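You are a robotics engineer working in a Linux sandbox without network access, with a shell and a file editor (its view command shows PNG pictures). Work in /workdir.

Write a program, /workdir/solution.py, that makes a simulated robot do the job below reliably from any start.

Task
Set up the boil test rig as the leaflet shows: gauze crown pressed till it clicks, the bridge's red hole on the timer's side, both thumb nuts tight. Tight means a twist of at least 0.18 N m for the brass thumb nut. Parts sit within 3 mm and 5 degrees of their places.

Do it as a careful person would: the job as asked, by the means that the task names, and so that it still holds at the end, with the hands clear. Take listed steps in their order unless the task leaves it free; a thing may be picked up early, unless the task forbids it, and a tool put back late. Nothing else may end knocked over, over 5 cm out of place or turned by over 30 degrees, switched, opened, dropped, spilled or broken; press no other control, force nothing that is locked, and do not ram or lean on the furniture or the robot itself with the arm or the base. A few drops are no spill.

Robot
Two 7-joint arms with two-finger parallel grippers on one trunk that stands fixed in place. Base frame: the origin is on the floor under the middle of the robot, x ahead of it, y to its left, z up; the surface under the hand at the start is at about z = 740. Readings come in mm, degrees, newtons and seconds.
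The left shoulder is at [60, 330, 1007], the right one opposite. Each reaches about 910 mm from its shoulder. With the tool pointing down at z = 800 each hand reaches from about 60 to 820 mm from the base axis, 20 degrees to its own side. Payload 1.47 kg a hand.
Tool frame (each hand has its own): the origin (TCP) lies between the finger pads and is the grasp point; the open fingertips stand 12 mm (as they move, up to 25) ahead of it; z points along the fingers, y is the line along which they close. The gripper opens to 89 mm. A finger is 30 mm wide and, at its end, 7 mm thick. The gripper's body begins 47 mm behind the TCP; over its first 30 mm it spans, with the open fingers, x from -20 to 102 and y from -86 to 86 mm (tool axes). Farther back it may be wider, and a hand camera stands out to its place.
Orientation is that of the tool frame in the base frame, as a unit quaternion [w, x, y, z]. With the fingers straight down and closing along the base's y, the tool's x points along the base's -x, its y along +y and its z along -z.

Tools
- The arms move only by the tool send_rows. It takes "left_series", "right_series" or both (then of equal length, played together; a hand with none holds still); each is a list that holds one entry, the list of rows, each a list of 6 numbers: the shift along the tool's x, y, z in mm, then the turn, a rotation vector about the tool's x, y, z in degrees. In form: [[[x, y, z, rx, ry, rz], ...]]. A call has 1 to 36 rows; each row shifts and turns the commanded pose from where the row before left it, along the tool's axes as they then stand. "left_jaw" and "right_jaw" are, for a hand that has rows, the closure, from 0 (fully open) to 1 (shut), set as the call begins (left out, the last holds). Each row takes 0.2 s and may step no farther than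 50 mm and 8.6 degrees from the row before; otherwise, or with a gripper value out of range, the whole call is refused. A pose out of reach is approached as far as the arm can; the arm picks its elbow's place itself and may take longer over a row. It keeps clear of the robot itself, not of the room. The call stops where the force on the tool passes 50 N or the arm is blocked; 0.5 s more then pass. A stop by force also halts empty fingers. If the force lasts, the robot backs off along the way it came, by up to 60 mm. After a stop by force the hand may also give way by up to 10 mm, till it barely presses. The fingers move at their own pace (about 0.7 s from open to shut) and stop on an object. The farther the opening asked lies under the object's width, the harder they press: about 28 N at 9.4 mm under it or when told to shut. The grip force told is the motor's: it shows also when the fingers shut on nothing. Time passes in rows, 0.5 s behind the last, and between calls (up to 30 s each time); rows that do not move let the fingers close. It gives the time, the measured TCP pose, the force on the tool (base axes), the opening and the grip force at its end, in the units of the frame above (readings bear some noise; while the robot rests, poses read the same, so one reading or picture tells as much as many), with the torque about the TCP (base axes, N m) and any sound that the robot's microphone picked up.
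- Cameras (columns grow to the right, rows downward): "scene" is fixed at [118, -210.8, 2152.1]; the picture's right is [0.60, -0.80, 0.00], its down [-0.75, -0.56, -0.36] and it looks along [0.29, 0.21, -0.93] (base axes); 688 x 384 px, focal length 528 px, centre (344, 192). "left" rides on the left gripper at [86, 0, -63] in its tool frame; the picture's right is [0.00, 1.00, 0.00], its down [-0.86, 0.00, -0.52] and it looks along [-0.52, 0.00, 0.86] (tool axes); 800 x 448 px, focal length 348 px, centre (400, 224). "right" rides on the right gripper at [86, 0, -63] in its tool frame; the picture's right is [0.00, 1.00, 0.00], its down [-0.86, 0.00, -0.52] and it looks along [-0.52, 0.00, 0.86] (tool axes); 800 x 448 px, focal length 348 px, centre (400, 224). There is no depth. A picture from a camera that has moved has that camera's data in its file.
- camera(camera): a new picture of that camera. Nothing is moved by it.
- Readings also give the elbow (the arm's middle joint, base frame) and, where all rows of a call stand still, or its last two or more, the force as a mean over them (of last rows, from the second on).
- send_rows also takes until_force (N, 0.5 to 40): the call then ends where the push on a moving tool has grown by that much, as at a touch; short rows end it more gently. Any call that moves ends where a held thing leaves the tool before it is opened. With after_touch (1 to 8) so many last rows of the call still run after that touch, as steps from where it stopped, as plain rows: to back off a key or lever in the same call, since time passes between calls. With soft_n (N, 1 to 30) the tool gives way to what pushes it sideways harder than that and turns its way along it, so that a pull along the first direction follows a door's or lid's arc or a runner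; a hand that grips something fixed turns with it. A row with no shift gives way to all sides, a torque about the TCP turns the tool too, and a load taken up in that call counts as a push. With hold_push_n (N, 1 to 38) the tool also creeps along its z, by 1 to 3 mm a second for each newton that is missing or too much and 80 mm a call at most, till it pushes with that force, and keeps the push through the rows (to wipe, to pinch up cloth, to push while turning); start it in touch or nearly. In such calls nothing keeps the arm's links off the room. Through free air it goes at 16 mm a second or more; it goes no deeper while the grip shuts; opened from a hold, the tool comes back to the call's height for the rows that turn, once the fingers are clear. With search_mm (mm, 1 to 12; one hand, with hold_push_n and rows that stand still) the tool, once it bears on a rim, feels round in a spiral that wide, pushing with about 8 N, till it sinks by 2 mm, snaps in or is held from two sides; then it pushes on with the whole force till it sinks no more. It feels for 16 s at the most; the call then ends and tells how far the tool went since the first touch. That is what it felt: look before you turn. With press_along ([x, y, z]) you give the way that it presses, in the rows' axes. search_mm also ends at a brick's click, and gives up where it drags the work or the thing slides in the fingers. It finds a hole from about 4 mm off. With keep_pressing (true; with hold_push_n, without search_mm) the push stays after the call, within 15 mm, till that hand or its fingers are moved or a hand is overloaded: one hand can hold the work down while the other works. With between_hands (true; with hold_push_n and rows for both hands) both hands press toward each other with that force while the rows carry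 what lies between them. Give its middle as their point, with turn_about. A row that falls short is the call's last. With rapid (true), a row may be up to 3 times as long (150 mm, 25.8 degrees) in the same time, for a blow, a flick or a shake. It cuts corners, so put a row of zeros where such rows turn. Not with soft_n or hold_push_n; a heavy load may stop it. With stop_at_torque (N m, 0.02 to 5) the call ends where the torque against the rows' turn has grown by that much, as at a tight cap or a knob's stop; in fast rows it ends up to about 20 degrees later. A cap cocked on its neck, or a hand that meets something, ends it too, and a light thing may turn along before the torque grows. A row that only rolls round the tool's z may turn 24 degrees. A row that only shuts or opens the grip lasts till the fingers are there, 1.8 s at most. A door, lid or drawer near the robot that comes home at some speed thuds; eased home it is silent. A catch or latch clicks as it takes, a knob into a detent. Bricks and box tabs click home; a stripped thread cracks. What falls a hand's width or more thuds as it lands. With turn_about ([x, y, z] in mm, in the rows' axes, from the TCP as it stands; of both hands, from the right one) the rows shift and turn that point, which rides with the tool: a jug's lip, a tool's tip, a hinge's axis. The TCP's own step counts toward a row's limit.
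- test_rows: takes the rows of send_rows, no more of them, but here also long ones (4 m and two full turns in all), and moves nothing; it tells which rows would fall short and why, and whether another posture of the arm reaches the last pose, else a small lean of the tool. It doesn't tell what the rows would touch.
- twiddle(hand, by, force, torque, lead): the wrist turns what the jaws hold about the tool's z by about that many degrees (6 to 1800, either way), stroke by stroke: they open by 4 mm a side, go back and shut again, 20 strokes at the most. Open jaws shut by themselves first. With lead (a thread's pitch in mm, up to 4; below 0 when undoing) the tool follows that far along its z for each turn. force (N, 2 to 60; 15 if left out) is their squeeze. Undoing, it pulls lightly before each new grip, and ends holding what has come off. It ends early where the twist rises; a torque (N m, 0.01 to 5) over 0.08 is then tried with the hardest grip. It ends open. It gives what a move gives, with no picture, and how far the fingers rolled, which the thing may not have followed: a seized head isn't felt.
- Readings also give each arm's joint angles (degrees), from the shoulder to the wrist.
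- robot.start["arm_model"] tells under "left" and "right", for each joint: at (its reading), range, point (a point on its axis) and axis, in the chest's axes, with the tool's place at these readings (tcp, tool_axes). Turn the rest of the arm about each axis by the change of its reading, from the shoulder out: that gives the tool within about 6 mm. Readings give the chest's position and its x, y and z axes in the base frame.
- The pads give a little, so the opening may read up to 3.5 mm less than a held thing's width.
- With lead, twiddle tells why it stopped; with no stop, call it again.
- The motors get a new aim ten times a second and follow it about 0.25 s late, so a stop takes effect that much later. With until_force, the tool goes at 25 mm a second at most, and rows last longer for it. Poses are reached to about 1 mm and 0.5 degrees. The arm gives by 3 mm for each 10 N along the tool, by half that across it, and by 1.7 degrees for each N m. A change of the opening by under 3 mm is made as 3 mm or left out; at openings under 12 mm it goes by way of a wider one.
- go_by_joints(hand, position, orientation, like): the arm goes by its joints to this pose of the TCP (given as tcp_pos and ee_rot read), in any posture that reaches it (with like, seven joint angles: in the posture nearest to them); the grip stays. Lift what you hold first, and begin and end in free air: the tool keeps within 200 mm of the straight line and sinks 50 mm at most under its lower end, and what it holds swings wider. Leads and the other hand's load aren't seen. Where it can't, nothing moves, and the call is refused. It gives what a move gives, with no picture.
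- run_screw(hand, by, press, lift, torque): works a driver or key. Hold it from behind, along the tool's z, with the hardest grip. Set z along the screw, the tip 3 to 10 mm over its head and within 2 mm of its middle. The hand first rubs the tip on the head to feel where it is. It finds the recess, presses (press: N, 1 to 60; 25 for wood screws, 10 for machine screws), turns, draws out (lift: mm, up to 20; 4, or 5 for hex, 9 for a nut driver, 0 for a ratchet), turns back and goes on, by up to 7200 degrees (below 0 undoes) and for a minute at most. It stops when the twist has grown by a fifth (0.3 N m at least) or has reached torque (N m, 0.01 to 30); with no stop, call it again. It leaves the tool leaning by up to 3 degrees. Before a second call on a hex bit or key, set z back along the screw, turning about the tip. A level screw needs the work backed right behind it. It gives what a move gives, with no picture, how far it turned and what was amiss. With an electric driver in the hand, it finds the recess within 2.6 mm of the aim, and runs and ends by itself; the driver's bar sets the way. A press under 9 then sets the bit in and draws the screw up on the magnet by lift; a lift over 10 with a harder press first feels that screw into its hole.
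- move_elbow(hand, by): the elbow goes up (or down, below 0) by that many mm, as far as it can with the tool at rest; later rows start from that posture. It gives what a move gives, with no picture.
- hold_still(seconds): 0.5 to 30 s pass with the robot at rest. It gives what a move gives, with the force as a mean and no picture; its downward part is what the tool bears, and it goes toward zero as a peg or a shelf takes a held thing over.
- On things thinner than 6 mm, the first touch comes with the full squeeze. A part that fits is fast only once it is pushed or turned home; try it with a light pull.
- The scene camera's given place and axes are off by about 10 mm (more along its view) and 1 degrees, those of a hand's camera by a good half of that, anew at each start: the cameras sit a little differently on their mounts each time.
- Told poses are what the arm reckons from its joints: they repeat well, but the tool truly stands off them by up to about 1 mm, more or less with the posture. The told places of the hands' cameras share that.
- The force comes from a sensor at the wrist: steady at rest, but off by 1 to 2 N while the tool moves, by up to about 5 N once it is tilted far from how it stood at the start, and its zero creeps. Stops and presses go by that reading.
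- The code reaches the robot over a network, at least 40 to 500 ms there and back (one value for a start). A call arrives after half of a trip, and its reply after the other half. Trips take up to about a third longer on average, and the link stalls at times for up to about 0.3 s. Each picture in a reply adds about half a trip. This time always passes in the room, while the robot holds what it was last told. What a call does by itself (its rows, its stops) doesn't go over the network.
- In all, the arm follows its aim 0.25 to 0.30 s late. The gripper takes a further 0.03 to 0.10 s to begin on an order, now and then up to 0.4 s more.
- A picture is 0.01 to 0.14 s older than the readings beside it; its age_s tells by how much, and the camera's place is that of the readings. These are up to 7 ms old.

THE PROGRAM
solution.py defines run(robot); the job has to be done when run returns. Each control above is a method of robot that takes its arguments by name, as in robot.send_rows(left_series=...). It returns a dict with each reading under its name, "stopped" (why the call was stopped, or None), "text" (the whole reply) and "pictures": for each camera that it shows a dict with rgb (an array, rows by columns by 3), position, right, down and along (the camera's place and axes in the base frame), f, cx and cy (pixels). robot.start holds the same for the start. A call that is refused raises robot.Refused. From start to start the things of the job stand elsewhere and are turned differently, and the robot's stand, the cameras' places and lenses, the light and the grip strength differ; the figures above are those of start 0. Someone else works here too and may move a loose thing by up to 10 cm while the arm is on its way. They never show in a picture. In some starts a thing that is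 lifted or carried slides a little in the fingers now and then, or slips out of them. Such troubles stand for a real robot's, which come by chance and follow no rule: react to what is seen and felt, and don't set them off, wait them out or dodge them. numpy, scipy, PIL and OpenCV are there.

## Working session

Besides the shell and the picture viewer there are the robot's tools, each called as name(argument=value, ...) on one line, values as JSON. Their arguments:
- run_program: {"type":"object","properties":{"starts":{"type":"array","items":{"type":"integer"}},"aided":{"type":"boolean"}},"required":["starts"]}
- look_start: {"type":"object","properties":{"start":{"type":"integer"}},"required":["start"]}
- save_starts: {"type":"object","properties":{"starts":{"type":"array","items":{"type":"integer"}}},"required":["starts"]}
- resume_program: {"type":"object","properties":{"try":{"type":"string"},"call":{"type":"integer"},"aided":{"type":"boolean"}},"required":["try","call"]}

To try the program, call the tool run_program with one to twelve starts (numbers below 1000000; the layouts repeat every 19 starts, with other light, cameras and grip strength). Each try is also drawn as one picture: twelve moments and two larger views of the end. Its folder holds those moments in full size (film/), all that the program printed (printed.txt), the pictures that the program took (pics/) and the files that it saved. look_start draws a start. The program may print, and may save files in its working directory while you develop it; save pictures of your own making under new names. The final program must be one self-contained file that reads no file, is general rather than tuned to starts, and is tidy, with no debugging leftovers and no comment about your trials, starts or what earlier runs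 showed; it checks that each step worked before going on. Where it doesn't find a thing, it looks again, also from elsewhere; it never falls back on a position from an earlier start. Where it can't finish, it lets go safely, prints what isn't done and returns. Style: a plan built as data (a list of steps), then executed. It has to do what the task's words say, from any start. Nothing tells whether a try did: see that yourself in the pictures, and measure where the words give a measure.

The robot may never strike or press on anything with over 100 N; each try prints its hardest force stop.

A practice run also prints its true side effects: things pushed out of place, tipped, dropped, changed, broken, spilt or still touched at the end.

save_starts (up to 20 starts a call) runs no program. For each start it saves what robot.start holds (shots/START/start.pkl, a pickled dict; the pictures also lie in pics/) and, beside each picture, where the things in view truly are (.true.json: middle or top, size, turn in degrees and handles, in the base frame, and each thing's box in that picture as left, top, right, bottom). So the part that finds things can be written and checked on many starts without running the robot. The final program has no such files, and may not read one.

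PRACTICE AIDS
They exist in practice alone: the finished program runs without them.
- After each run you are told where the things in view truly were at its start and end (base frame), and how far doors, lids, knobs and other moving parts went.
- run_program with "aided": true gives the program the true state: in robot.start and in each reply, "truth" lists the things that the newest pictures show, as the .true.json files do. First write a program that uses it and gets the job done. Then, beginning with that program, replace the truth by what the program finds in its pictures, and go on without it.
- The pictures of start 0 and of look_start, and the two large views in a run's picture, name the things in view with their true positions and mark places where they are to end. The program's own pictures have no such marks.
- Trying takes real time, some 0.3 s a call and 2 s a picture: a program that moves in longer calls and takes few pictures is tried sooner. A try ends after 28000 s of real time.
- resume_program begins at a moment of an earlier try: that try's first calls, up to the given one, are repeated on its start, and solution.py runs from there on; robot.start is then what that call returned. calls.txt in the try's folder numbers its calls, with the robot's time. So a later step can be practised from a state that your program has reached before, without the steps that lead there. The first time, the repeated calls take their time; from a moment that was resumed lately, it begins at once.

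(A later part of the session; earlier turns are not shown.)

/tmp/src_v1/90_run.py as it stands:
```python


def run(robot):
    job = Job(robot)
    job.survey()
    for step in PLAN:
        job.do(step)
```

```bash
cd /workdir; cat src/60_job.py src/90_run.py
```

```text
# ---------------------------------------------------------------- the job

@dataclass(frozen=True)
class Step:
    text: str
    part: str
    seat: tuple          # x, y, z and yaw of the part in the rig's frame
    host: str            # the thing by which the seat is found
    entry: float         # how far above its seat the part first meets something
    drop: float = 0.0    # how far above its seat it may be let go
    finish: str = ""     # what makes it fast

    @property
    def pose(self):
        return pose(spin(Z, self.seat[3]), self.seat[:3])


PLAN = [
    Step("heat pad in the inner ring", "pad", (0, 0, 0, 0), "plate", 3.4),
    Step("burner cup on the pad", "cup", (0, 0, 8, 0), "pad", 4),
    Step("wick in the cup", "wick", (0, 0, 9.5, 0), "cup", 15, drop=4),
    Step("gauze crown clicked onto the cup", "crown", (0, 0, 19.5, 0), "cup", 11, drop=2, finish="press"),
    Step("mesh stand round the burner", "stand", (0, 0, 0, 0), "plate", 36),
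    Step("pot on the stand", "pot", (0, 0, 57.2, 0), "stand", 6),
    Step("lid on the pot", "lid", (0, 0, 109.6, 0), "pot", 6),
    Step("far windscreen in the groove", "screen", (0, 0, 0, 0), "plate", 6.2, drop=1),
    Step("near windscreen in the groove", "screen", (0, 0, 0, 180), "plate", 6.2, drop=1),
    Step("left post in its socket", "post", (0, SOCKET_Y, 0, 0), "plate", 28, drop=2),
    Step("right post in its socket", "post", (0, -SOCKET_Y, 0, 0), "plate", 28, drop=2),
    Step("bridge on the posts, red hole on the timer's side", "bridge", (0, 0, 140, 0), "plate", 18, drop=1),
    Step("left thumb nut tight", "nut", (0, SOCKET_Y, 150, 0), "bridge", 8, drop=7, finish="tighten"),
    Step("right thumb nut tight", "nut", (0, -SOCKET_Y, 150, 0), "bridge", 8, drop=7, finish="tighten"),
    Step("blue thermometer in the blue hole", "blue", (0, 0, 72, 0), "bridge", 78, drop=8),
    Step("red thermometer in the red hole", "red", (0, RED_Y, 50, 0), "bridge", 100, drop=8),
    Step("timer in its frame", "timer", (*FRAME_AT, 0, 0), "plate", 5, drop=1),
]
TOLERANCE = (3.0, 5.0)
TRIES, HOVER, TOUCH = 8, 22.0, 3.0
EASY, DETOUR = 9.0, 3.0    # the cost above which laying a part down on the way is weighed, and what that adds
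SQUEEZE = {"wick": 6.5}    # how far under its width a soft thing is gripped
NUT_TWIST, NUT_LEAD = .26, 1.25
# Sideways offsets for a part that does not go in; more of them along the camera's view, where it measures worse.
NUDGES = ((0, 0), (0, 0), (1.7, 0), (-1.7, 0), (0, 1.4), (0, -1.4), (3.6, 0), (-3.6, 0))
# How a thing may slide between the fingers, in the tool frame.
SLIDES = np.array([shift((x, 0, z)) @ swing(spin(Y, turn), 18 * Z)
                   for x, z, turn in product(range(-12, 13, 2), range(-6, 17, 2), range(-30, 31, 3))])


@dataclass
class Move:
    """One carry: a hand takes a thing at one tool pose and lets it go at another."""
    cost: float
    arm: Arm
    thing: Thing
    width: float
    take: np.ndarray
    leave: np.ndarray
    seats: bool


def rise_of(thing):
    """How far a thing has to go straight up before it is free."""
    if thing.name in THERMOMETERS and thing.pose[2, 2] > .9:
        return 60.0 if thing.pose[2, 3] < 30 else 165 - thing.pose[2, 3]
    return 45.0 if thing.name in ("post", "stand") else 30.0


def nearest_alike(name, seat, T):
    """Of the poses in which a thing fills a seat, the one nearest to T."""
    if RESTS[name][1]:
        return min(seat @ turns_of(name), key=lambda U: apart(U, T)[1])
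    return pose(turn_onto(T[:3, 2], seat[:3, 2]) @ T[:3, :3], seat[:3, 3])


def sits(thing, step, above=0.0):
    """Whether a thing is in its seat, or up to so far above it."""
    seat = nearest_alike(thing.name, step.pose, thing.pose)
    off = thing.middle - middles_of(thing.shape, seat)
    off[2] -= np.clip(off[2], 0, above)
    return np.linalg.norm(off) < TOLERANCE[0] and apart(seat, thing.pose)[1] < TOLERANCE[1]


class Job(Bench):
    def options(self, thing, T, rise):
        """For each hand, the costs and tool poses of the grips on a thing at T."""
        obstacles = self.obstacles(thing)
        return [handling(arm, thing.name, T, GRIPS[thing.name], obstacles, rise) for arm in self.arms]

    def link(self, thing, here, there, seats):
        """The best carry between two sets of options."""
        grips = GRIPS[thing.name]
        costs = np.array([a[0] + b[0] for a, b in zip(here, there)]) + grips.costs + (grips.snags if seats else 0)
        hand, k = np.unravel_index(costs.argmin(), costs.shape)
        return Move(costs[hand, k], self.arms[hand], thing, grips.widths[k], here[hand][1][k], there[hand][1][k], seats)

    def ends(self, thing, step):
        return (self.options(thing, thing.pose, rise_of(thing)),
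                self.options(thing, shift(step.drop * Z) @ step.pose, step.entry + HOVER))

    def stages(self, thing):
        """Poses in which a thing can be laid down: on the freest spot of each third of the board, turned every way."""
        shape, spots, poses = thing.shape, np.c_[spots_in(*BOARD, 20), np.zeros(16 * 38)], []
        others = cKDTree(self.obstacles(thing)[:, :2])
        tilts = (90,) if thing.name in THERMOMETERS else (0, 90) if thing.pose[2, 2] < -.5 else (0,)
        for tilt in tilts:
            for R in spin(Z, np.arange(0, 360 if tilt else RESTS[thing.name][1] or 1, 45)) @ spin(Y, tilt):
                laid = settle(shape, pose(R, spots - R @ shape.middle))
                hull = shape.hull @ R.T + laid[:, None, :3, 3]
                room = np.minimum(others.query(hull[..., :2])[0], 20 + 2 * np.minimum(
                    hull[..., :2] - BOARD[0], BOARD[1] - hull[..., :2]).min(-1)).min(1)
                merit = np.where((room > 25) & (ground(hull) == BOARD_Z).all(1), np.minimum(room, 70), -np.inf)
                merit -= np.linalg.norm(spots - thing.middle, axis=1) / 40
                for third in (spots[:, 1] < -130, np.abs(spots[:, 1]) < 130, spots[:, 1] > 130):
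                    k = np.flatnonzero(third)[merit[third].argmax()]
                    poses += [laid[k]] * bool(np.isfinite(merit[k]))
        return poses

    def plan(self, thing, step):
        """The next carry: into the seat, or to a free spot from which a better grip gets it there."""
        here, there = self.ends(thing, step)
        best = self.link(thing, here, there, True)
        for T in self.stages(thing) if best.cost > EASY else ():
            between = self.options(thing, T, 30)
            first, rest = self.link(thing, here, between, False), self.link(thing, between, there, True).cost
            first.cost += DETOUR + (min(rest, 50) if T[2, 2] > thing.pose[2, 2] + .5 else rest)
            best = min(best, first, key=lambda move: move.cost)
        if not np.isfinite(best.cost):
            raise Trouble(f"no hand can get at the {thing.name}")
        return best

    def take(self, move):
        """Grips a thing and lifts it clear."""
        arm, thing, scene = move.arm, move.thing, self.scene(move.thing)
        wide, planned = opening(move.take, move.width, self.obstacles(thing)), inverse(move.take) @ thing.pose
        before = move.take @ shift(-APPROACH * Z)
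        self.travel(arm, before, wide)
        views = [arm.view()]
        seen = fit(thing.shape, thing.pose, views, scene, (4, 3, 2, 1.5), (1, 1, .1, .03, .03, .03))
        if support(thing.shape, seen, views, scene)[0] < .25 or apart(seen, thing.pose)[0] > 3.5:
            raise Trouble(f"the {thing.name} does not show where it was")
        take = seen @ inverse(planned)
        arm.send(line(arm.tool, take @ shift(-APPROACH * .8 * Z), 5) + line(take @ shift(-APPROACH * .8 * Z), take, 5), until_force=5)
        if apart(arm.tool, take)[0] < 3:
            arm.grip(move.width - SQUEEZE.get(thing.name, 10))
        if not arm.gripping or not move.width - 7 < arm.width < move.width + 4:
            arm.grip(wide)
            arm.move(before)
            raise Trouble(f"the fingers did not get round the {thing.name}")
        found = inverse(arm.tool) @ seen
        arm.load, arm.hold = thing, shift((found - planned)[:3, 3] * (1, 0, 1)) @ planned
        self.inspect(arm, fresh=True)
        if arm.move(shift(rise_of(thing) * Z) @ arm.tool, 5, until_force=12):
            raise Trouble(f"the {thing.name} did not come up")
        self.inspect(arm)

    def inspect(self, arm, fresh=False):
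        """Measures how the load sits in the hand, just after it is gripped or when it may have slid."""
        view, shape = arm.view(), arm.load.shape
        views, scene = [view.within(arm.tool)], [(s, inverse(arm.tool) @ T) for s, T in self.scene(arm.load)]
        search, slid = Search(arm.load.name, views), SLIDES @ arm.hold

        def refit(T, slack):
            return fit(shape, T, views, scene, (4, 3, 2, 1.5), slack, pivot=18 * Z)

        if not arm.gripping:
            raise Trouble(f"the {arm.load.name} slipped out of the fingers")
        if arm.load.name in SQUEEZE:
            return view
        holds = [refit(arm.hold, (.7, .2, .2, .4, .5, .7)) if fresh else arm.hold]
        holds += [refit(T, (2, .2, 2, .4, 3, .7)) for T in (arm.hold, *search.leaders(slid, search.rate(slid, 1), 4, 4))]
        shares = np.array([support(shape, T, views, scene)[0] for T in holds])
        arm.hold = holds[np.argmax(shares + (.1, .04, 0, 0, 0, 0))]
        if shares.max() < .15:
            raise Trouble(f"the {arm.load.name} is not in the hand as it should be")
        return view

    def aim(self, arm, goal):
        """The tool pose that puts the load at a goal."""
        return nearest_alike(arm.load.name, goal, arm.tool @ arm.hold) @ inverse(arm.hold)

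    def seat_of(self, step, view, arm):
        """A step's seat, from where its host shows in a view."""
        host = next(thing for thing in self.things if thing.name == step.host)
        scene = self.scene(host, arm.load) + [(arm.load.shape, arm.tool @ arm.hold)]
        seen = fit(host.shape, host.pose, [view], scene, (3, 2, 1.5), (.3, .3, .01, .003, .003, .05))
        x, y, z = step.seat[:3]
        return pose(step.pose[:3, :3], (*(seen[:2, 3] + seen[:2, :2] @ (x, y)), z))

    def lower(self, arm, tool, entry):
        """Lowers the load straight onto a tool pose till it touches; tells how far above that it stopped."""
        top = shift((entry + 4) * Z) @ tool
        arm.send(line(arm.tool, top, 5) + line(top, shift(-3.5 * Z) @ tool, 3), until_force=TOUCH)
        if not arm.gripping:
            raise Trouble(f"the {arm.load.name} slipped out of the fingers")
        return arm.tool[2, 3] - tool[2, 3]

    def release(self, arm, width):
        thing = arm.load
        thing.pose, arm.load = arm.tool @ arm.hold, None
        arm.grip(opening(arm.tool, width, self.obstacles(thing)))
        arm.move(arm.tool @ shift(-APPROACH * Z), 10)

    def lay(self, arm, tool, width):
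        """Lays the load down on a free spot."""
        self.travel(arm, shift(35 * Z) @ tool)
        self.lower(arm, shift(-6 * Z) @ tool, 30)
        self.release(arm, width)

    def insert(self, move, step):
        """Feels the load into its seat; if it stops high, lifts it, measures again and tries a little aside."""
        arm, hover = move.arm, shift((step.entry + HOVER) * Z)
        self.travel(arm, hover @ move.leave)
        for along, across in NUDGES:
            seat = self.seat_of(step, self.inspect(arm), arm)
            side = unit(arm.tool[:3, 1] * (1, 1, 0))
            tool = shift(along * np.cross(side, Z) + across * side) @ self.aim(arm, seat)
            if apart(tool, move.leave)[1] > 12 or not np.isfinite(arm.strain(tool[None])[0]):
                raise Trouble(f"the {step.part} has slid too far in the fingers")
            if self.lower(arm, tool, step.entry) < step.drop + 2.2:
                return
            arm.move(hover @ tool, 10)
        raise Trouble(f"the {step.part} does not go into its seat")

    def over(self, thing, step, width):
        """Brings an empty hand over a part in its seat; gives the arm and the tool pose for gripping it."""
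        there = self.options(thing, nearest_alike(thing.name, shift(step.drop * Z) @ step.pose, thing.pose), APPROACH)
        move = self.link(thing, there, there, True)
        if not np.isfinite(move.cost):
            raise Trouble(f"no hand can get at the {thing.name}")
        self.travel(move.arm, move.take @ shift(-APPROACH * Z), width)
        return move.arm, move.take

    def press(self, thing, step):
        """Presses on the crown's rim with both fingertips, harder and harder, till it clicks."""
        arm, width = self.over(thing, step, 36)[0], 36
        R = turn_onto(arm.tool[:3, 2], -Z) @ arm.tool[:3, :3]
        top = pose(R, (*thing.pose[:2, 3], step.seat[2] + 16 + finger_reach(width)))
        arm.move(shift(12 * Z) @ top)
        arm.move(shift(-2 * Z) @ top, 2, until_force=TOUCH)
        for force in (14, 20, 27, 36):
            if not thing.fast:
                arm.send([arm.tool] * 8, hold_push_n=force)
                thing.fast = "heard: snap" in arm.reply["text"] or "heard: click" in arm.reply["text"]
        arm.move(shift(APPROACH * Z) @ top, 10)
        if not thing.fast:
            raise Trouble("the crown did not click")

    def tighten(self, thing, step):
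        """Runs a nut down its stud, a few strokes at a time so that the hand stays over it, till it is tight."""
        arm = next((arm for arm in self.arms if arm.load), None)
        if arm:
            start, thing.pose, arm.load = arm.tool, arm.tool @ arm.hold, None
        else:
            arm, start = self.over(thing, step, 44)
            start = shift((thing.pose[2, 3] - step.seat[2] - step.drop) * Z) @ start
            arm.move(start, 5, until_force=TOUCH)
        lowest = start[2, 3] - (thing.pose[2, 3] - step.seat[2])
        for _ in range(8):
            arm.reply = arm.robot.twiddle(hand=arm.hand, by=600, torque=NUT_TWIST, lead=NUT_LEAD)
            thing.fast = bool(arm.reply["stopped"])
            if thing.fast:
                break
            arm.move(pose(start[:3, :3], (*start[:2, 3], max(arm.tool[2, 3], lowest))))
        arm.move(arm.tool @ shift(-APPROACH * Z), 10)
        if not thing.fast:
            raise Trouble("the nut does not get tight")

    def check(self, arm, thing, step):
        """Looks from two sides whether a part sits in its seat."""
        views, scene = self.look_round(arm, thing, 2), self.scene(thing)
        fits = [fit(thing.shape, T, views, scene, (4, 3, 2, 1.5), (1, 1))
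                for T in (nearest_alike(thing.name, step.pose, thing.pose), thing.pose)]
        share, thing.pose = max(((support(thing.shape, T, views, scene)[0], T) for T in fits), key=lambda pair: pair[0])
        if share < .28 or not sits(thing, step):
            raise Trouble(f"the {thing.name} does not show in its seat")

    def recover(self):
        """Empties the hands after a trouble: what is still held is laid down, what fell is looked for below."""
        for arm in self.arms:
            thing = arm.load
            if thing and arm.gripping:
                grip, obstacles = Grips(inverse(arm.hold)[None], np.array([arm.width]), 0, 0), self.obstacles(thing)
                ways = [handling(arm, thing.name, T, grip, obstacles, 30) for T in self.stages(thing)]
                cost, tool = min(((costs[0], tools[0]) for costs, tools in ways), key=lambda way: way[0], default=(np.inf, None))
                if not np.isfinite(cost):
                    tool = self.anywhere(arm)
                self.lay(arm, tool, arm.width)
            elif thing:
                thing.pose, arm.load = settle(thing.shape, arm.tool @ arm.hold), None

    def anywhere(self, arm):
        """The tool pose that lays the load down as it is held, on the nearest free spot."""
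        held, thing = arm.tool @ arm.hold, arm.load
        spots = np.c_[spots_in(*BOARD, 30), np.zeros(11 * 25)]
        laid = settle(thing.shape, shift(spots - middles_of(thing.shape, held)) @ held)
        tools = laid @ inverse(arm.hold)
        free = cKDTree(self.obstacles(thing)[:, :2]).query(spots[:, :2])[0]
        return tools[np.argmax(np.minimum(free, 120) - 10 * arm.strain(tools) - 200 * (ground(spots) != BOARD_Z))]

    def attempt(self, thing, step):
        """One try at a step. Tells whether it is done; the part may have been shifted to a better place instead."""
        arm = self.arm_for(thing)
        if not thing.fast:
            if not self.locate(thing):
                raise Trouble(f"the {thing.name} is not to be found")
            if not sits(thing, step, step.drop * bool(step.finish)):
                move = self.plan(thing, step)
                arm = move.arm
                self.take(move)
                if not move.seats:
                    self.lay(arm, move.leave, move.width)
                    return False
                self.insert(move, step)
                if step.finish != "tighten":
                    self.release(arm, move.width)
            if step.finish:
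                getattr(self, step.finish)(thing, step)
        self.check(arm, thing, step)
        thing.loose = False
        return True

    def persist(self, text, attempt):
        """Repeats an attempt till it tells that it is done; after many troubles, everything is looked at anew."""
        troubles = 0
        for _ in range(TRIES):
            try:
                self.recover()
                if troubles == 3 and self.things:
                    troubles = 0
                    self.review()
                if attempt():
                    return
            except (Trouble, self.arms[0].robot.Refused) as trouble:
                troubles += 1
                print(f"{text}: {trouble}")
        raise Trouble("it failed too often")

    def do(self, step):
        alike = [thing for thing in self.things if thing.name == step.part and thing.loose]
        thing = min(alike, key=lambda thing: len(alike) > 1 and self.link(thing, *self.ends(thing, step), True).cost)
        self.persist(step.text, lambda: self.attempt(thing, step))


def run(robot):
    job, todo = Job(robot), list(PLAN)
    try:
        job.unfold()
        job.persist("finding the parts", job.survey)
        while todo:
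            job.do(todo[0])
            print("Done:", todo.pop(0).text)
    except (Trouble, robot.Refused) as trouble:
        print(f"Gave up: {trouble}. Not done:", "; ".join(step.text for step in todo))
    try:
        job.recover()
        for arm in job.arms:
            job.park(arm)
    except (Trouble, robot.Refused) as trouble:
        print(f"The hands could not be cleared: {trouble}")
```

```bash
cd /workdir; cat src/10_geometry.py src/30_vision.py src/35_search.py
```

```text
"""Sets up the boil test rig, part by part, in the order of the leaflet.

The hand cameras find each part by fitting a model of its edges to the pictures. Each step of PLAN
picks a grip that suits both where the part lies and where it goes, measures the part in the hand,
feels it into its seat and checks the result. Lengths are in mm, angles in degrees, poses are 4x4.
"""
from copy import copy
from dataclasses import dataclass
from functools import cached_property
from itertools import product

import cv2
import numpy as np
from scipy.optimize import least_squares
from scipy.spatial import cKDTree
from scipy.spatial.transform import Rotation

X, Y, Z = np.eye(3)


# ---------------------------------------------------------------- geometry

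def unit(v):
    return v / np.maximum(np.linalg.norm(v, axis=-1, keepdims=True), 1e-9)


def spin(axis, degrees):
    """Rotation about an axis, by one angle or by each of many."""
    k = np.cross(np.eye(3), unit(np.asarray(axis, float)))
    a = np.radians(np.asarray(degrees, float))[..., None, None]
    return np.eye(3) + np.sin(a) * k + (1 - np.cos(a)) * (k @ k)


def turn_by(vector):
    return Rotation.from_rotvec(vector, degrees=True).as_matrix()


def turn_of(R):
    return Rotation.from_matrix(R).as_rotvec(degrees=True)


def turn_onto(a, b):
    """The smallest rotation that takes direction a onto direction b."""
    axis = np.cross(a, b)
    return spin(axis if np.linalg.norm(axis) > 1e-6 else np.cross(a, [.6, .8, 0]), angle(a, b))


def angle(a, b):
    return np.degrees(np.arccos(np.clip(np.sum(unit(a) * unit(b), -1), -1, 1)))


def pose(R=np.eye(3), p=(0, 0, 0)):
    R, p = np.asarray(R, float), np.asarray(p, float)
    T = np.zeros(np.broadcast_shapes(R.shape[:-2], p.shape[:-1]) + (4, 4))
    T[..., :3, :3], T[..., :3, 3], T[..., 3, 3] = R, p, 1
    return T


def shift(p):
    return pose(p=p)


def swing(R, point):
    """The motion that turns by R about a point."""
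    return pose(R, point - R @ point)


def inverse(T):
    return np.linalg.inv(T)


def carry(T, points):
    return np.asarray(points) @ T[:3, :3].T + T[:3, 3]


def blend(A, B, share):
    """The pose that lies a share of the way from A to B."""
    turn = turn_of(B[:3, :3] @ A[:3, :3].T)
    return pose(turn_by(turn * share) @ A[:3, :3], A[:3, 3] + share * (B[:3, 3] - A[:3, 3]))


def apart(A, B):
    """Distance and angle between two poses."""
    return np.linalg.norm(A[:3, 3] - B[:3, 3]), np.linalg.norm(turn_of(A[:3, :3].T @ B[:3, :3]))


def spaced(a, b, gap):
    """Points from a to b, about a gap apart, that leave out the ends."""
    a, b = np.asarray(a, float), np.asarray(b, float)
    n = max(1, round(np.linalg.norm(b - a) / gap))
    return a + np.multiply.outer((np.arange(n) + .5) / n, b - a)


def scattered(rows, count):
    """Up to so many of the rows, whose points lie far apart; the first ones lie farthest."""
    picks, gap = [], np.linalg.norm(rows[:, :3] - rows[:, :3].sum(0) / max(len(rows), 1), axis=1) + 1e3
    for _ in range(min(count, len(rows))):
        picks.append(gap.argmax())
        gap = np.minimum(gap, np.linalg.norm(rows[:, :3] - rows[picks[-1], :3], axis=1))
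    return rows[picks]


def thinned(points, gap):
    """One of the points from each cell of a grid."""
    return points[np.unique((points // gap) @ (1e6, 1e3, 1), return_index=True)[1]]


def sphere(count):
    """Directions spread evenly all round."""
    z, a = spaced(-1, 1, 2 / count), np.arange(count) * np.pi * (3 - 5 ** .5)
    return np.c_[np.sqrt(1 - z * z) * np.cos(a), np.sqrt(1 - z * z) * np.sin(a), z]


BEARINGS = sphere(120)


def through_boxes(start, ray, boxes):
    """Whether each stretch from start to start + ray passes through one of the boxes."""
    ray = np.where(np.abs(ray) < 1e-9, 1e-9, ray)
    t = (boxes[:, :, None] - start) / ray
    return (np.maximum(t.min(1).max(-1), 0) < np.minimum(t.max(1).min(-1), 1)).any(0)


def outside_boxes(points, boxes):
    """Distance of each point from each box."""
    gaps = (np.maximum(np.maximum(boxes[:, :1, k] - p, p - boxes[:, 1:, k]), 0) for k, p in enumerate(points.T.copy()))
    return np.sqrt(sum(gap * gap for gap in gaps))


# ---------------------------------------------------------------- vision

def sample(image, uv):
    """Image values at pixel positions of any layout."""
    flat = np.ascontiguousarray(uv, np.float32).reshape(-1, 2)
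    flat = np.vstack([flat, np.zeros((-len(flat) % 1024, 2), np.float32)]).reshape(-1, 1024, 2)
    if not len(flat):
        return np.zeros(uv.shape[:-1] + image.shape[2:], image.dtype)
    values = cv2.remap(image, flat, None, cv2.INTER_LINEAR).reshape(-1, *image.shape[2:])
    return values[:uv.size // 2].reshape(uv.shape[:-1] + image.shape[2:])


class Camera:
    """What has been learnt about a hand camera: how it sits on its mount, and its colour cast."""

    def __init__(self, picture, tool):
        axes = Rotation.from_matrix(np.c_[picture["right"], picture["down"], picture["along"]]).as_matrix()
        self.mount = self.told = inverse(tool) @ pose(axes, picture["position"])
        self.wood = np.array([170.0, 135.0, 90.0])


class View:
    """One picture from a hand camera."""

    def __init__(self, picture, camera, tool, width):
        self.camera, self.tool, self.width = camera, tool, width
        self.f, self.centre = picture["f"], np.array([picture["cx"], picture["cy"]]) - .5
        self.rgb = np.ascontiguousarray(picture["rgb"][..., :3])
        self.size = np.array(self.rgb.shape[1::-1])
        self.tones = cv2.GaussianBlur(np.sqrt(self.rgb.astype(np.float32) + 8) * 20, (0, 0), .6)

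    @property
    def pose(self):
        return self.tool @ self.camera.mount

    def within(self, frame):
        """The same view, with its poses given in another frame."""
        view = copy(self)
        view.tool = inverse(frame) @ self.tool
        return view

    @cached_property
    def cues(self):
        """Half-size maps of edges in eight directions and of the paints, from blurred to sharp."""
        dx, dy = (cv2.Sobel(self.tones, -1, *order, scale=1 / 8) for order in ((1, 0), (0, 1)))
        power, double = (dx * dx + dy * dy).sum(-1), ((dx + 1j * dy) ** 2).sum(-1)
        maps = [np.maximum((double * np.exp(-2j * np.pi * k / 8)).real, 0) ** 3 / (power + 10) ** 3 for k in range(8)]
        maps = [cv2.dilate(cv2.blur(m.astype(np.float32), (2, 2)), np.ones((2, 2)))[1::2, 1::2] for m in maps]
        logs = np.log((cv2.resize(self.rgb, None, fx=.5, fy=.5, interpolation=cv2.INTER_AREA) + 6.) / (self.camera.wood + 6))
        colour = logs @ np.array([[1, -1, 0], [0, -1, 1], [1 / 3] * 3]).T
        paints = [np.exp(-(((colour - middle) / spread) ** 2).sum(-1) / 2) for middle, spread in PAINTS.values()]
        levels = []
        for size in (5, 3, 1):
            edges = np.array([cv2.GaussianBlur(cv2.dilate(m, np.ones((size, size))), (0, 0), .3 + .25 * size) for m in maps])
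            levels.append((100 * np.vstack([edges - .7 * edges.mean(0), .8 * np.array(paints)])).astype(np.int8))
        return levels

    def unexplained(self, scene):
        """Half-size map of what shows neither the fingers nor a thing of the scene."""
        known = np.zeros(self.size[::-1] // 2, np.uint8)
        for shape, T in scene:
            points = self.edges(shape, T)[:, :3] if shape.backdrop else shape.skin
            uv = (self.project(carry(T, points))[0] / 2).round().astype(int)
            known[tuple(np.clip(uv, 0, self.size // 2 - 1).T[::-1])] = 1
        known = cv2.morphologyEx(cv2.dilate(known, np.ones((3, 3))), cv2.MORPH_CLOSE, np.ones((5, 5)))
        for box in gripper_boxes(self.width)[:8]:
            corners = np.stack(np.meshgrid(*box.T), -1).reshape(-1, 3)
            cv2.fillConvexPoly(known, cv2.convexHull((self.project(carry(self.tool, corners))[0] / 2).astype(int)), 1)
        return np.pad(known[1:-1, 1:-1] == 0, 1)

    def project(self, points):
        local = carry(inverse(self.pose), points)
        return self.f * local[..., :2] / np.maximum(local[..., 2:], 1) + self.centre, local

    def sees(self, points, scene, margin=3):
        """Which points are in the picture and not behind a finger or a (shape, pose) of the scene."""
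        uv, local = self.project(points)
        seen = (local[:, 2] > 20) & (uv > margin).all(1) & (uv < self.size - 1 - margin).all(1)
        eye, back = self.pose[:3, 3], inverse(self.tool)
        start = carry(back, points[seen])
        ray = carry(back, eye) - start
        fingers = gripper_boxes(self.width)[:8] + [[-.6], [.6]]
        seen[seen] = ~through_boxes(start + 1.5 * unit(ray), ray, fingers)
        for shape, T in scene:
            towards = carry(T, shape.middle) - eye
            near = seen & (np.linalg.norm(np.cross(unit(points - eye), towards), axis=1) < shape.radius)
            if near.any():
                back = inverse(T)
                seen[near] = ~shape.hides(carry(back, points[near]), carry(back, eye))
        return seen

    def edges(self, shape, T, scene=()):
        """The visible edge samples of a shape, in its own frame."""
        edges = shape.outline(carry(inverse(T), self.pose[:3, 3]))
        return edges[self.sees(carry(T, edges[:, :3]), [(shape, T), *scene])]

    def across(self, edges, T):
        """Pixel positions of edge samples, their normals in the picture and their depths."""
        uv, local = self.project(carry(T, edges[:, :3]))
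        along = self.project(carry(T, edges[:, :3] + .1 * edges[:, 3:6]))[0] - uv
        return uv, unit(along[:, ::-1] * (1, -1)), local[:, 2]

    def match(self, edges, T, reach):
        """Looks across each edge sample for a step in the picture. Gives lines and their strength."""
        uv, normal, depth = self.across(edges, T)
        steps = np.arange(-reach - 1, reach + 1.01, .5)
        half = edges[:, 6] * self.f / depth / 2
        half = np.where(half > 0, np.maximum(half, .9), 0)
        along = normal[:, None, ::-1] * (1, -1)
        response = 1
        for side in (1, -1):
            at = uv[:, None] + normal[:, None] * (steps + side * half[:, None])[..., None]
            step = sum(sign * sample(self.tones, at + sign * .6 * normal[:, None] + k * along)
                       for sign in (1, -1) for k in (-1, 1))
            response = response * np.sqrt(np.linalg.norm(step, axis=-1) / 4)
        left, mid, right = response[:, :-2], response[:, 1:-1], response[:, 2:]
        merit = (mid >= left) * (mid > right) * mid / (mid + 10) * np.exp(-(steps[1:-1] / reach) ** 2)
        pick = np.arange(len(uv)), merit.argmax(1)
        bend = np.minimum(left[pick] + right[pick] - 2 * mid[pick], -1e-6)
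        offset = steps[1:-1][pick[1]] + np.clip(.25 * (left[pick] - right[pick]) / bend, -.25, .25)
        strength = (merit[pick] > 0) * mid[pick] ** 2 / (mid[pick] ** 2 + 5 ** 2)
        return uv + offset[:, None] * normal, normal, strength, offset

    def misfit(self, points, found, normal):
        """Pixel distances of points from matched lines, and their gradients in the camera frame."""
        uv, local = self.project(points)
        slope = np.c_[normal * self.f, -((uv - self.centre) * normal).sum(1)] / np.maximum(local[:, 2:], 1)
        return ((uv - found) * normal).sum(1), slope, local


def fit(shape, T, views, scene=(), reaches=(5, 3, 2, 1.5), slack=(20, 20), steps=3, pivot=None):
    """Moves a pose till the shape's edges lie on those in the views.

    slack is how far (mm, degrees) the pose may be off at the pivot, for all axes alike or for each of the six.
    """
    first = T
    stiff = 1 / np.repeat(slack, 6 // len(slack)).astype(float) ** 2
    middle = shape.middle if pivot is None else carry(inverse(T), pivot)
    for reach in reaches:
        lines = [(view, edges[:, :3], *view.match(edges, T, reach)[:3])
                 for view in views for edges in [view.edges(shape, T, scene)] if len(edges)]
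        for _ in range(steps):
            centre = carry(T, middle)
            gone = np.r_[centre - carry(first, middle), turn_of(T[:3, :3] @ first[:3, :3].T)]
            H, g = np.diag(stiff), stiff * gone
            for view, points, found, normal, strength in lines:
                points = carry(T, points)
                error, slope, _ = view.misfit(points, found, normal)
                slope = slope @ view.pose[:3, :3].T
                J = np.c_[slope, np.radians(np.cross(points - centre, slope))]
                weight = strength / (1 + (error / (.35 * reach)) ** 2) ** 2
                H, g = H + J.T @ (J * weight[:, None]), g + J.T @ (weight * error)
            step = -np.linalg.solve(H, g)
            T = shift(step[:3]) @ swing(turn_by(step[3:]), centre) @ T
    return T


def support(shape, T, views, scene=()):
    """The share of the visible edge samples that the views bear out, and their number."""
    good = count = 0
    for view in views:
        edges = view.edges(shape, T, scene)
        if len(edges):
            _, _, strength, offset = view.match(edges, T, 1.5)
            good, count = good + (strength * np.exp(-(offset / .9) ** 2)).sum(), count + len(edges)
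    return good / (count + 10), count


def calibrate(views, sightings, height=None):
    """Finds a camera's mount, and the plate's pose, from where the plate appeared in each view."""
    camera, points = views[0].camera, SHAPES["plate"].edges[::25, :3]
    pixels = [view.project(carry(T, points))[0] for view, T in zip(views, sightings)]
    shown = [((uv > 0) & (uv < view.size)).all(1) for view, uv in zip(views, pixels)]

    def adopt(x):
        camera.mount = camera.told @ pose(turn_by(x[3:6]), x[:3])
        return pose(spin(Z, x[9]), (x[6], x[7], x[8] if height is None else height))

    def errors(x):
        world = carry(adopt(x), points)
        misses = [(view.project(world)[0] - uv)[mask].ravel() / 4 for view, uv, mask in zip(views, pixels, shown)]
        return np.concatenate(misses + [x[:3] / 6, x[3:6] / .4])

    first = np.r_[np.zeros(6), sightings[0][:3, 3], turn_of(sightings[0][:3, :3])[2]]
    return adopt(least_squares(errors, first).x)


# ---------------------------------------------------------------- searching

# Rounds of a search: sharpness of the cues, how far poses are shaken, trials for each pose, poses kept.
CLIMB = ((0, 8, 12, 150), (0, 6, 12, 90), (1, 5, 20, 60), (1, 4, 20, 40), (2, 3, 30, 20), (2, 2, 30, 12), (2, 1.5, 30, 6))


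def middles_of(shape, poses):
    return poses[..., :3, :3] @ shape.middle + poses[..., :3, 3]


def settle(shape, poses):
    """Lowers or raises poses till they touch the ground."""
    points = shape.hull @ poses[..., :3, :3].swapaxes(-1, -2) + poses[..., None, :3, 3]
    return shift(np.multiply.outer((ground(points) - points[..., 2]).max(-1), Z)) @ poses


def spots_in(lo, hi, gap=8):
    return np.stack(np.meshgrid(*(spaced(a, b, gap) for a, b in zip(lo, hi))), -1).reshape(-1, len(lo))


def guesses(name, spots, tilts):
    """Poses in which a thing can rest with its middle over the spots, flat or over the board's edge."""
    shape, period = SHAPES[name], RESTS[name][1]
    spots = np.c_[spots, np.zeros(len(spots))]
    sides = np.c_[BOARD[0] - spots[:, :2], spots[:, :2] - BOARD[1]]
    for tilt in tilts:
        span = period if tilt in (0, 180) else 360
        yaws = spaced(0, span, np.degrees(min(12 / shape.radius, .35))) if span else np.zeros(1)
        flat = spin(Z, yaws) @ spin(Y, tilt)
        cases = [(flat, spots, ground(spots))]
        for side, outward in enumerate((-X, -Y, X, Y)):
            near = spots[(sides.argmax(1) == side) & (np.abs(sides[:, side]) < .7 * shape.radius)]
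            cases += [(spin(np.cross(Z, outward), lean) @ flat, near, BENCH_Z) for lean in (12, 26)]
        for R, at, floor in cases:
            low = ((shape.hull - shape.middle) @ R[:, 2].T).min(0)
            middles = at[:, None] + np.multiply.outer(np.reshape(floor, (-1, 1)) - low, Z)
            yield pose(R, middles - R @ shape.middle).reshape(-1, 4, 4)


class Search:
    """Looks for a shape in some views, leaving aside what the things of a scene explain."""

    def __init__(self, name, views, scene=()):
        self.name, self.shape, self.views, self.scene = name, SHAPES[name], views, scene
        self.twins = TWINS.get(name, np.eye(4)[None])
        self.masks = [view.unexplained(scene) for view in views]

    def rate(self, poses, level, samples=48):
        """How well each of many poses suits the views' cues."""
        total, count = np.zeros((2, 2, len(poses)))
        for view, mask in zip(self.views, self.masks):
            middles, local = view.project(middles_of(self.shape, poses))
            border = view.f * self.shape.radius / np.maximum(local[:, 2:], 1) / 2
            shown = np.flatnonzero(((middles > -border) & (middles < view.size + border)).all(1) & (local[:, 2] > 40))
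            for part in np.array_split(shown, len(shown) * samples // 50000 + 1):
                M = (inverse(view.pose) @ poses[part]).astype(np.float32)
                bearing = -np.einsum("nij,ni->nj", M[:, :3, :3], local[part]) @ BEARINGS.T
                rows = self.shape.looks[bearing.argmax(1), :samples].transpose(0, 2, 1)
                p, d = M[:, :3, :3] @ rows[:, :3] + M[:, :3, 3:], M[:, :3, :3] @ rows[:, 3:6]
                x, y = p[:, 0] / np.maximum(p[:, 2], 1), p[:, 1] / np.maximum(p[:, 2], 1)
                way = np.arctan2(d[:, 1] - y * d[:, 2], d[:, 0] - x * d[:, 2]) * (8 / np.pi) + 12.5
                channel = np.where(rows[:, 6] < 0, way.astype(np.int32) % 8, 8 + rows[:, 6].astype(np.int32))
                u, v = (np.clip(a * (view.f / 2) + (c / 2 + .25), 0, n - 1).astype(np.int32)
                        for a, c, n in zip((x, y), view.centre.tolist(), mask.shape[::-1]))
                pixel = v * mask.shape[1] + u
                usable = mask.ravel()[pixel]
                values = view.cues[level].ravel()[channel * mask.size + pixel]
                for kind, used in enumerate((usable & (channel < 8), usable & (channel >= 8))):
                    total[kind, part] += (values * used).mean(1) / 100
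                    count[kind, part] += used.mean(1)
        edges, colour = total[0] / (count[0] + .1 * len(self.views) ** .7), (total[1] + .004) / (count[1] + .02)
        return edges * np.minimum(.15 + 2.5 * colour, .85 + .4 * colour) if any(self.shape.paint) else edges

    def leaders(self, poses, scores, count, gap):
        """The best poses, no two of which are alike."""
        poses = poses[np.argsort(-scores)[:60 * count]]
        keys = np.c_[middles_of(self.shape, poses), poses[:, :3, 2] * self.shape.radius,
                     poses[:, :3, 0] * self.shape.radius * min(RESTS[self.name][1], 180) / 360]
        tree, free, picks = cKDTree(keys), np.ones(len(keys), bool), []
        while free.any() and len(picks) < count:
            picks.append(free.argmax())
            free[tree.query_ball_point(keys[picks[-1]], gap)] = False
        return poses[picks]

    def fittest(self, trials, level, count, gap):
        """Of each row of trial poses the best one, and of these the leaders."""
        scores = self.rate(trials.reshape(-1, 4, 4), level).reshape(trials.shape[:2])
        return self.leaders(trials[np.arange(len(trials)), scores.argmax(1)], scores.max(1), count, gap)

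    def climb(self, poses, grounded):
        """Shakes rough poses towards better ones, and keeps the best few."""
        dice = np.random.default_rng(0)
        for level, stray, tries, count in CLIMB:
            middles = middles_of(self.shape, poses)[:, None]
            shake = dice.normal(0, stray, (len(poses), tries, 6)) * dice.random((len(poses), tries, 1))
            shake[:, 0] = 0
            R = turn_by(np.degrees(shake[..., 3:] / self.shape.radius).reshape(-1, 3)).reshape(-1, tries, 3, 3)
            trials = shift(middles + shake[..., :3]) @ pose(R) @ shift(-middles) @ poses[:, None]
            if grounded and level == 0:
                trials = settle(self.shape, trials)
            poses = self.fittest(trials, level, count, stray + 1)
            if level == 1:
                poses = self.fittest(poses[:, None] @ self.twins, level, count, stray + 1)
        return poses

    def belief(self, T):
        """How well the views bear out a pose, by edges and colours."""
        return (support(self.shape, T, self.views, self.scene)[0] + self.rate(T[None], 2)[0]) / 2

    def polish(self, T):
        """Fits a pose closely. A thing on level ground stands exactly flat."""
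        T = fit(self.shape, T, self.views, self.scene, (3, 2, 1.5), (3, 4), 2)
        upright = Z * np.sign(T[2, 2])
        flat = swing(turn_onto(T[:3, 2], upright), middles_of(self.shape, T)) @ T
        flat = settle(self.shape, flat)
        middle = middles_of(self.shape, flat)
        if angle(T[:3, 2], upright) < 10 and abs(middle[2] - middles_of(self.shape, T)[2]) < 5:
            flat = fit(self.shape, flat, self.views, self.scene, (3, 2, 1.5), (3, 3, .03, .01, .01, 4), 2)
            if self.belief(flat) > self.belief(T) - (.08 if angle(T[:3, 2], upright) < 4 else .02):
                return flat
        return T

    def best(self, batches, grounded=True, gap=10):
        """The best pose that grows out of batches of rough ones, with the belief in it."""
        poses = np.vstack([poses[np.argsort(-self.rate(poses, 0, 12))[:len(poses) // 25 + 200]] for poses in batches])
        poses = self.climb(self.leaders(poses, self.rate(poses, 0), 300, gap), grounded)
        T = max((fit(self.shape, T, self.views, self.scene, (3, 2, 1.5), (3, 4), 2) for T in poses), key=self.belief)
        shares, counts = np.array([support(self.shape, U, self.views, self.scene) for U in T @ self.twins]).T
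        T = (T @ self.twins)[np.argmax((shares - .2) * (counts + 10) * (1 + .02 * (T @ self.twins)[:, 2, 2]))]
        T = self.polish(T)
        return T, self.belief(T)

    def near(self, T, grounded=True):
        """The best pose close to one that is roughly known."""
        middle, dice = middles_of(self.shape, T), np.random.default_rng(1)
        R = turn_by(dice.normal(0, min(15, 500 / self.shape.radius), (3000, 3)))
        poses = shift(middle + dice.normal(0, 5, (3000, 3))) @ pose(R) @ shift(-middle) @ T
        polished = self.polish(T)
        return max(self.best([poses], False, 4), (polished, self.belief(polished)), key=lambda pair: pair[1])
```

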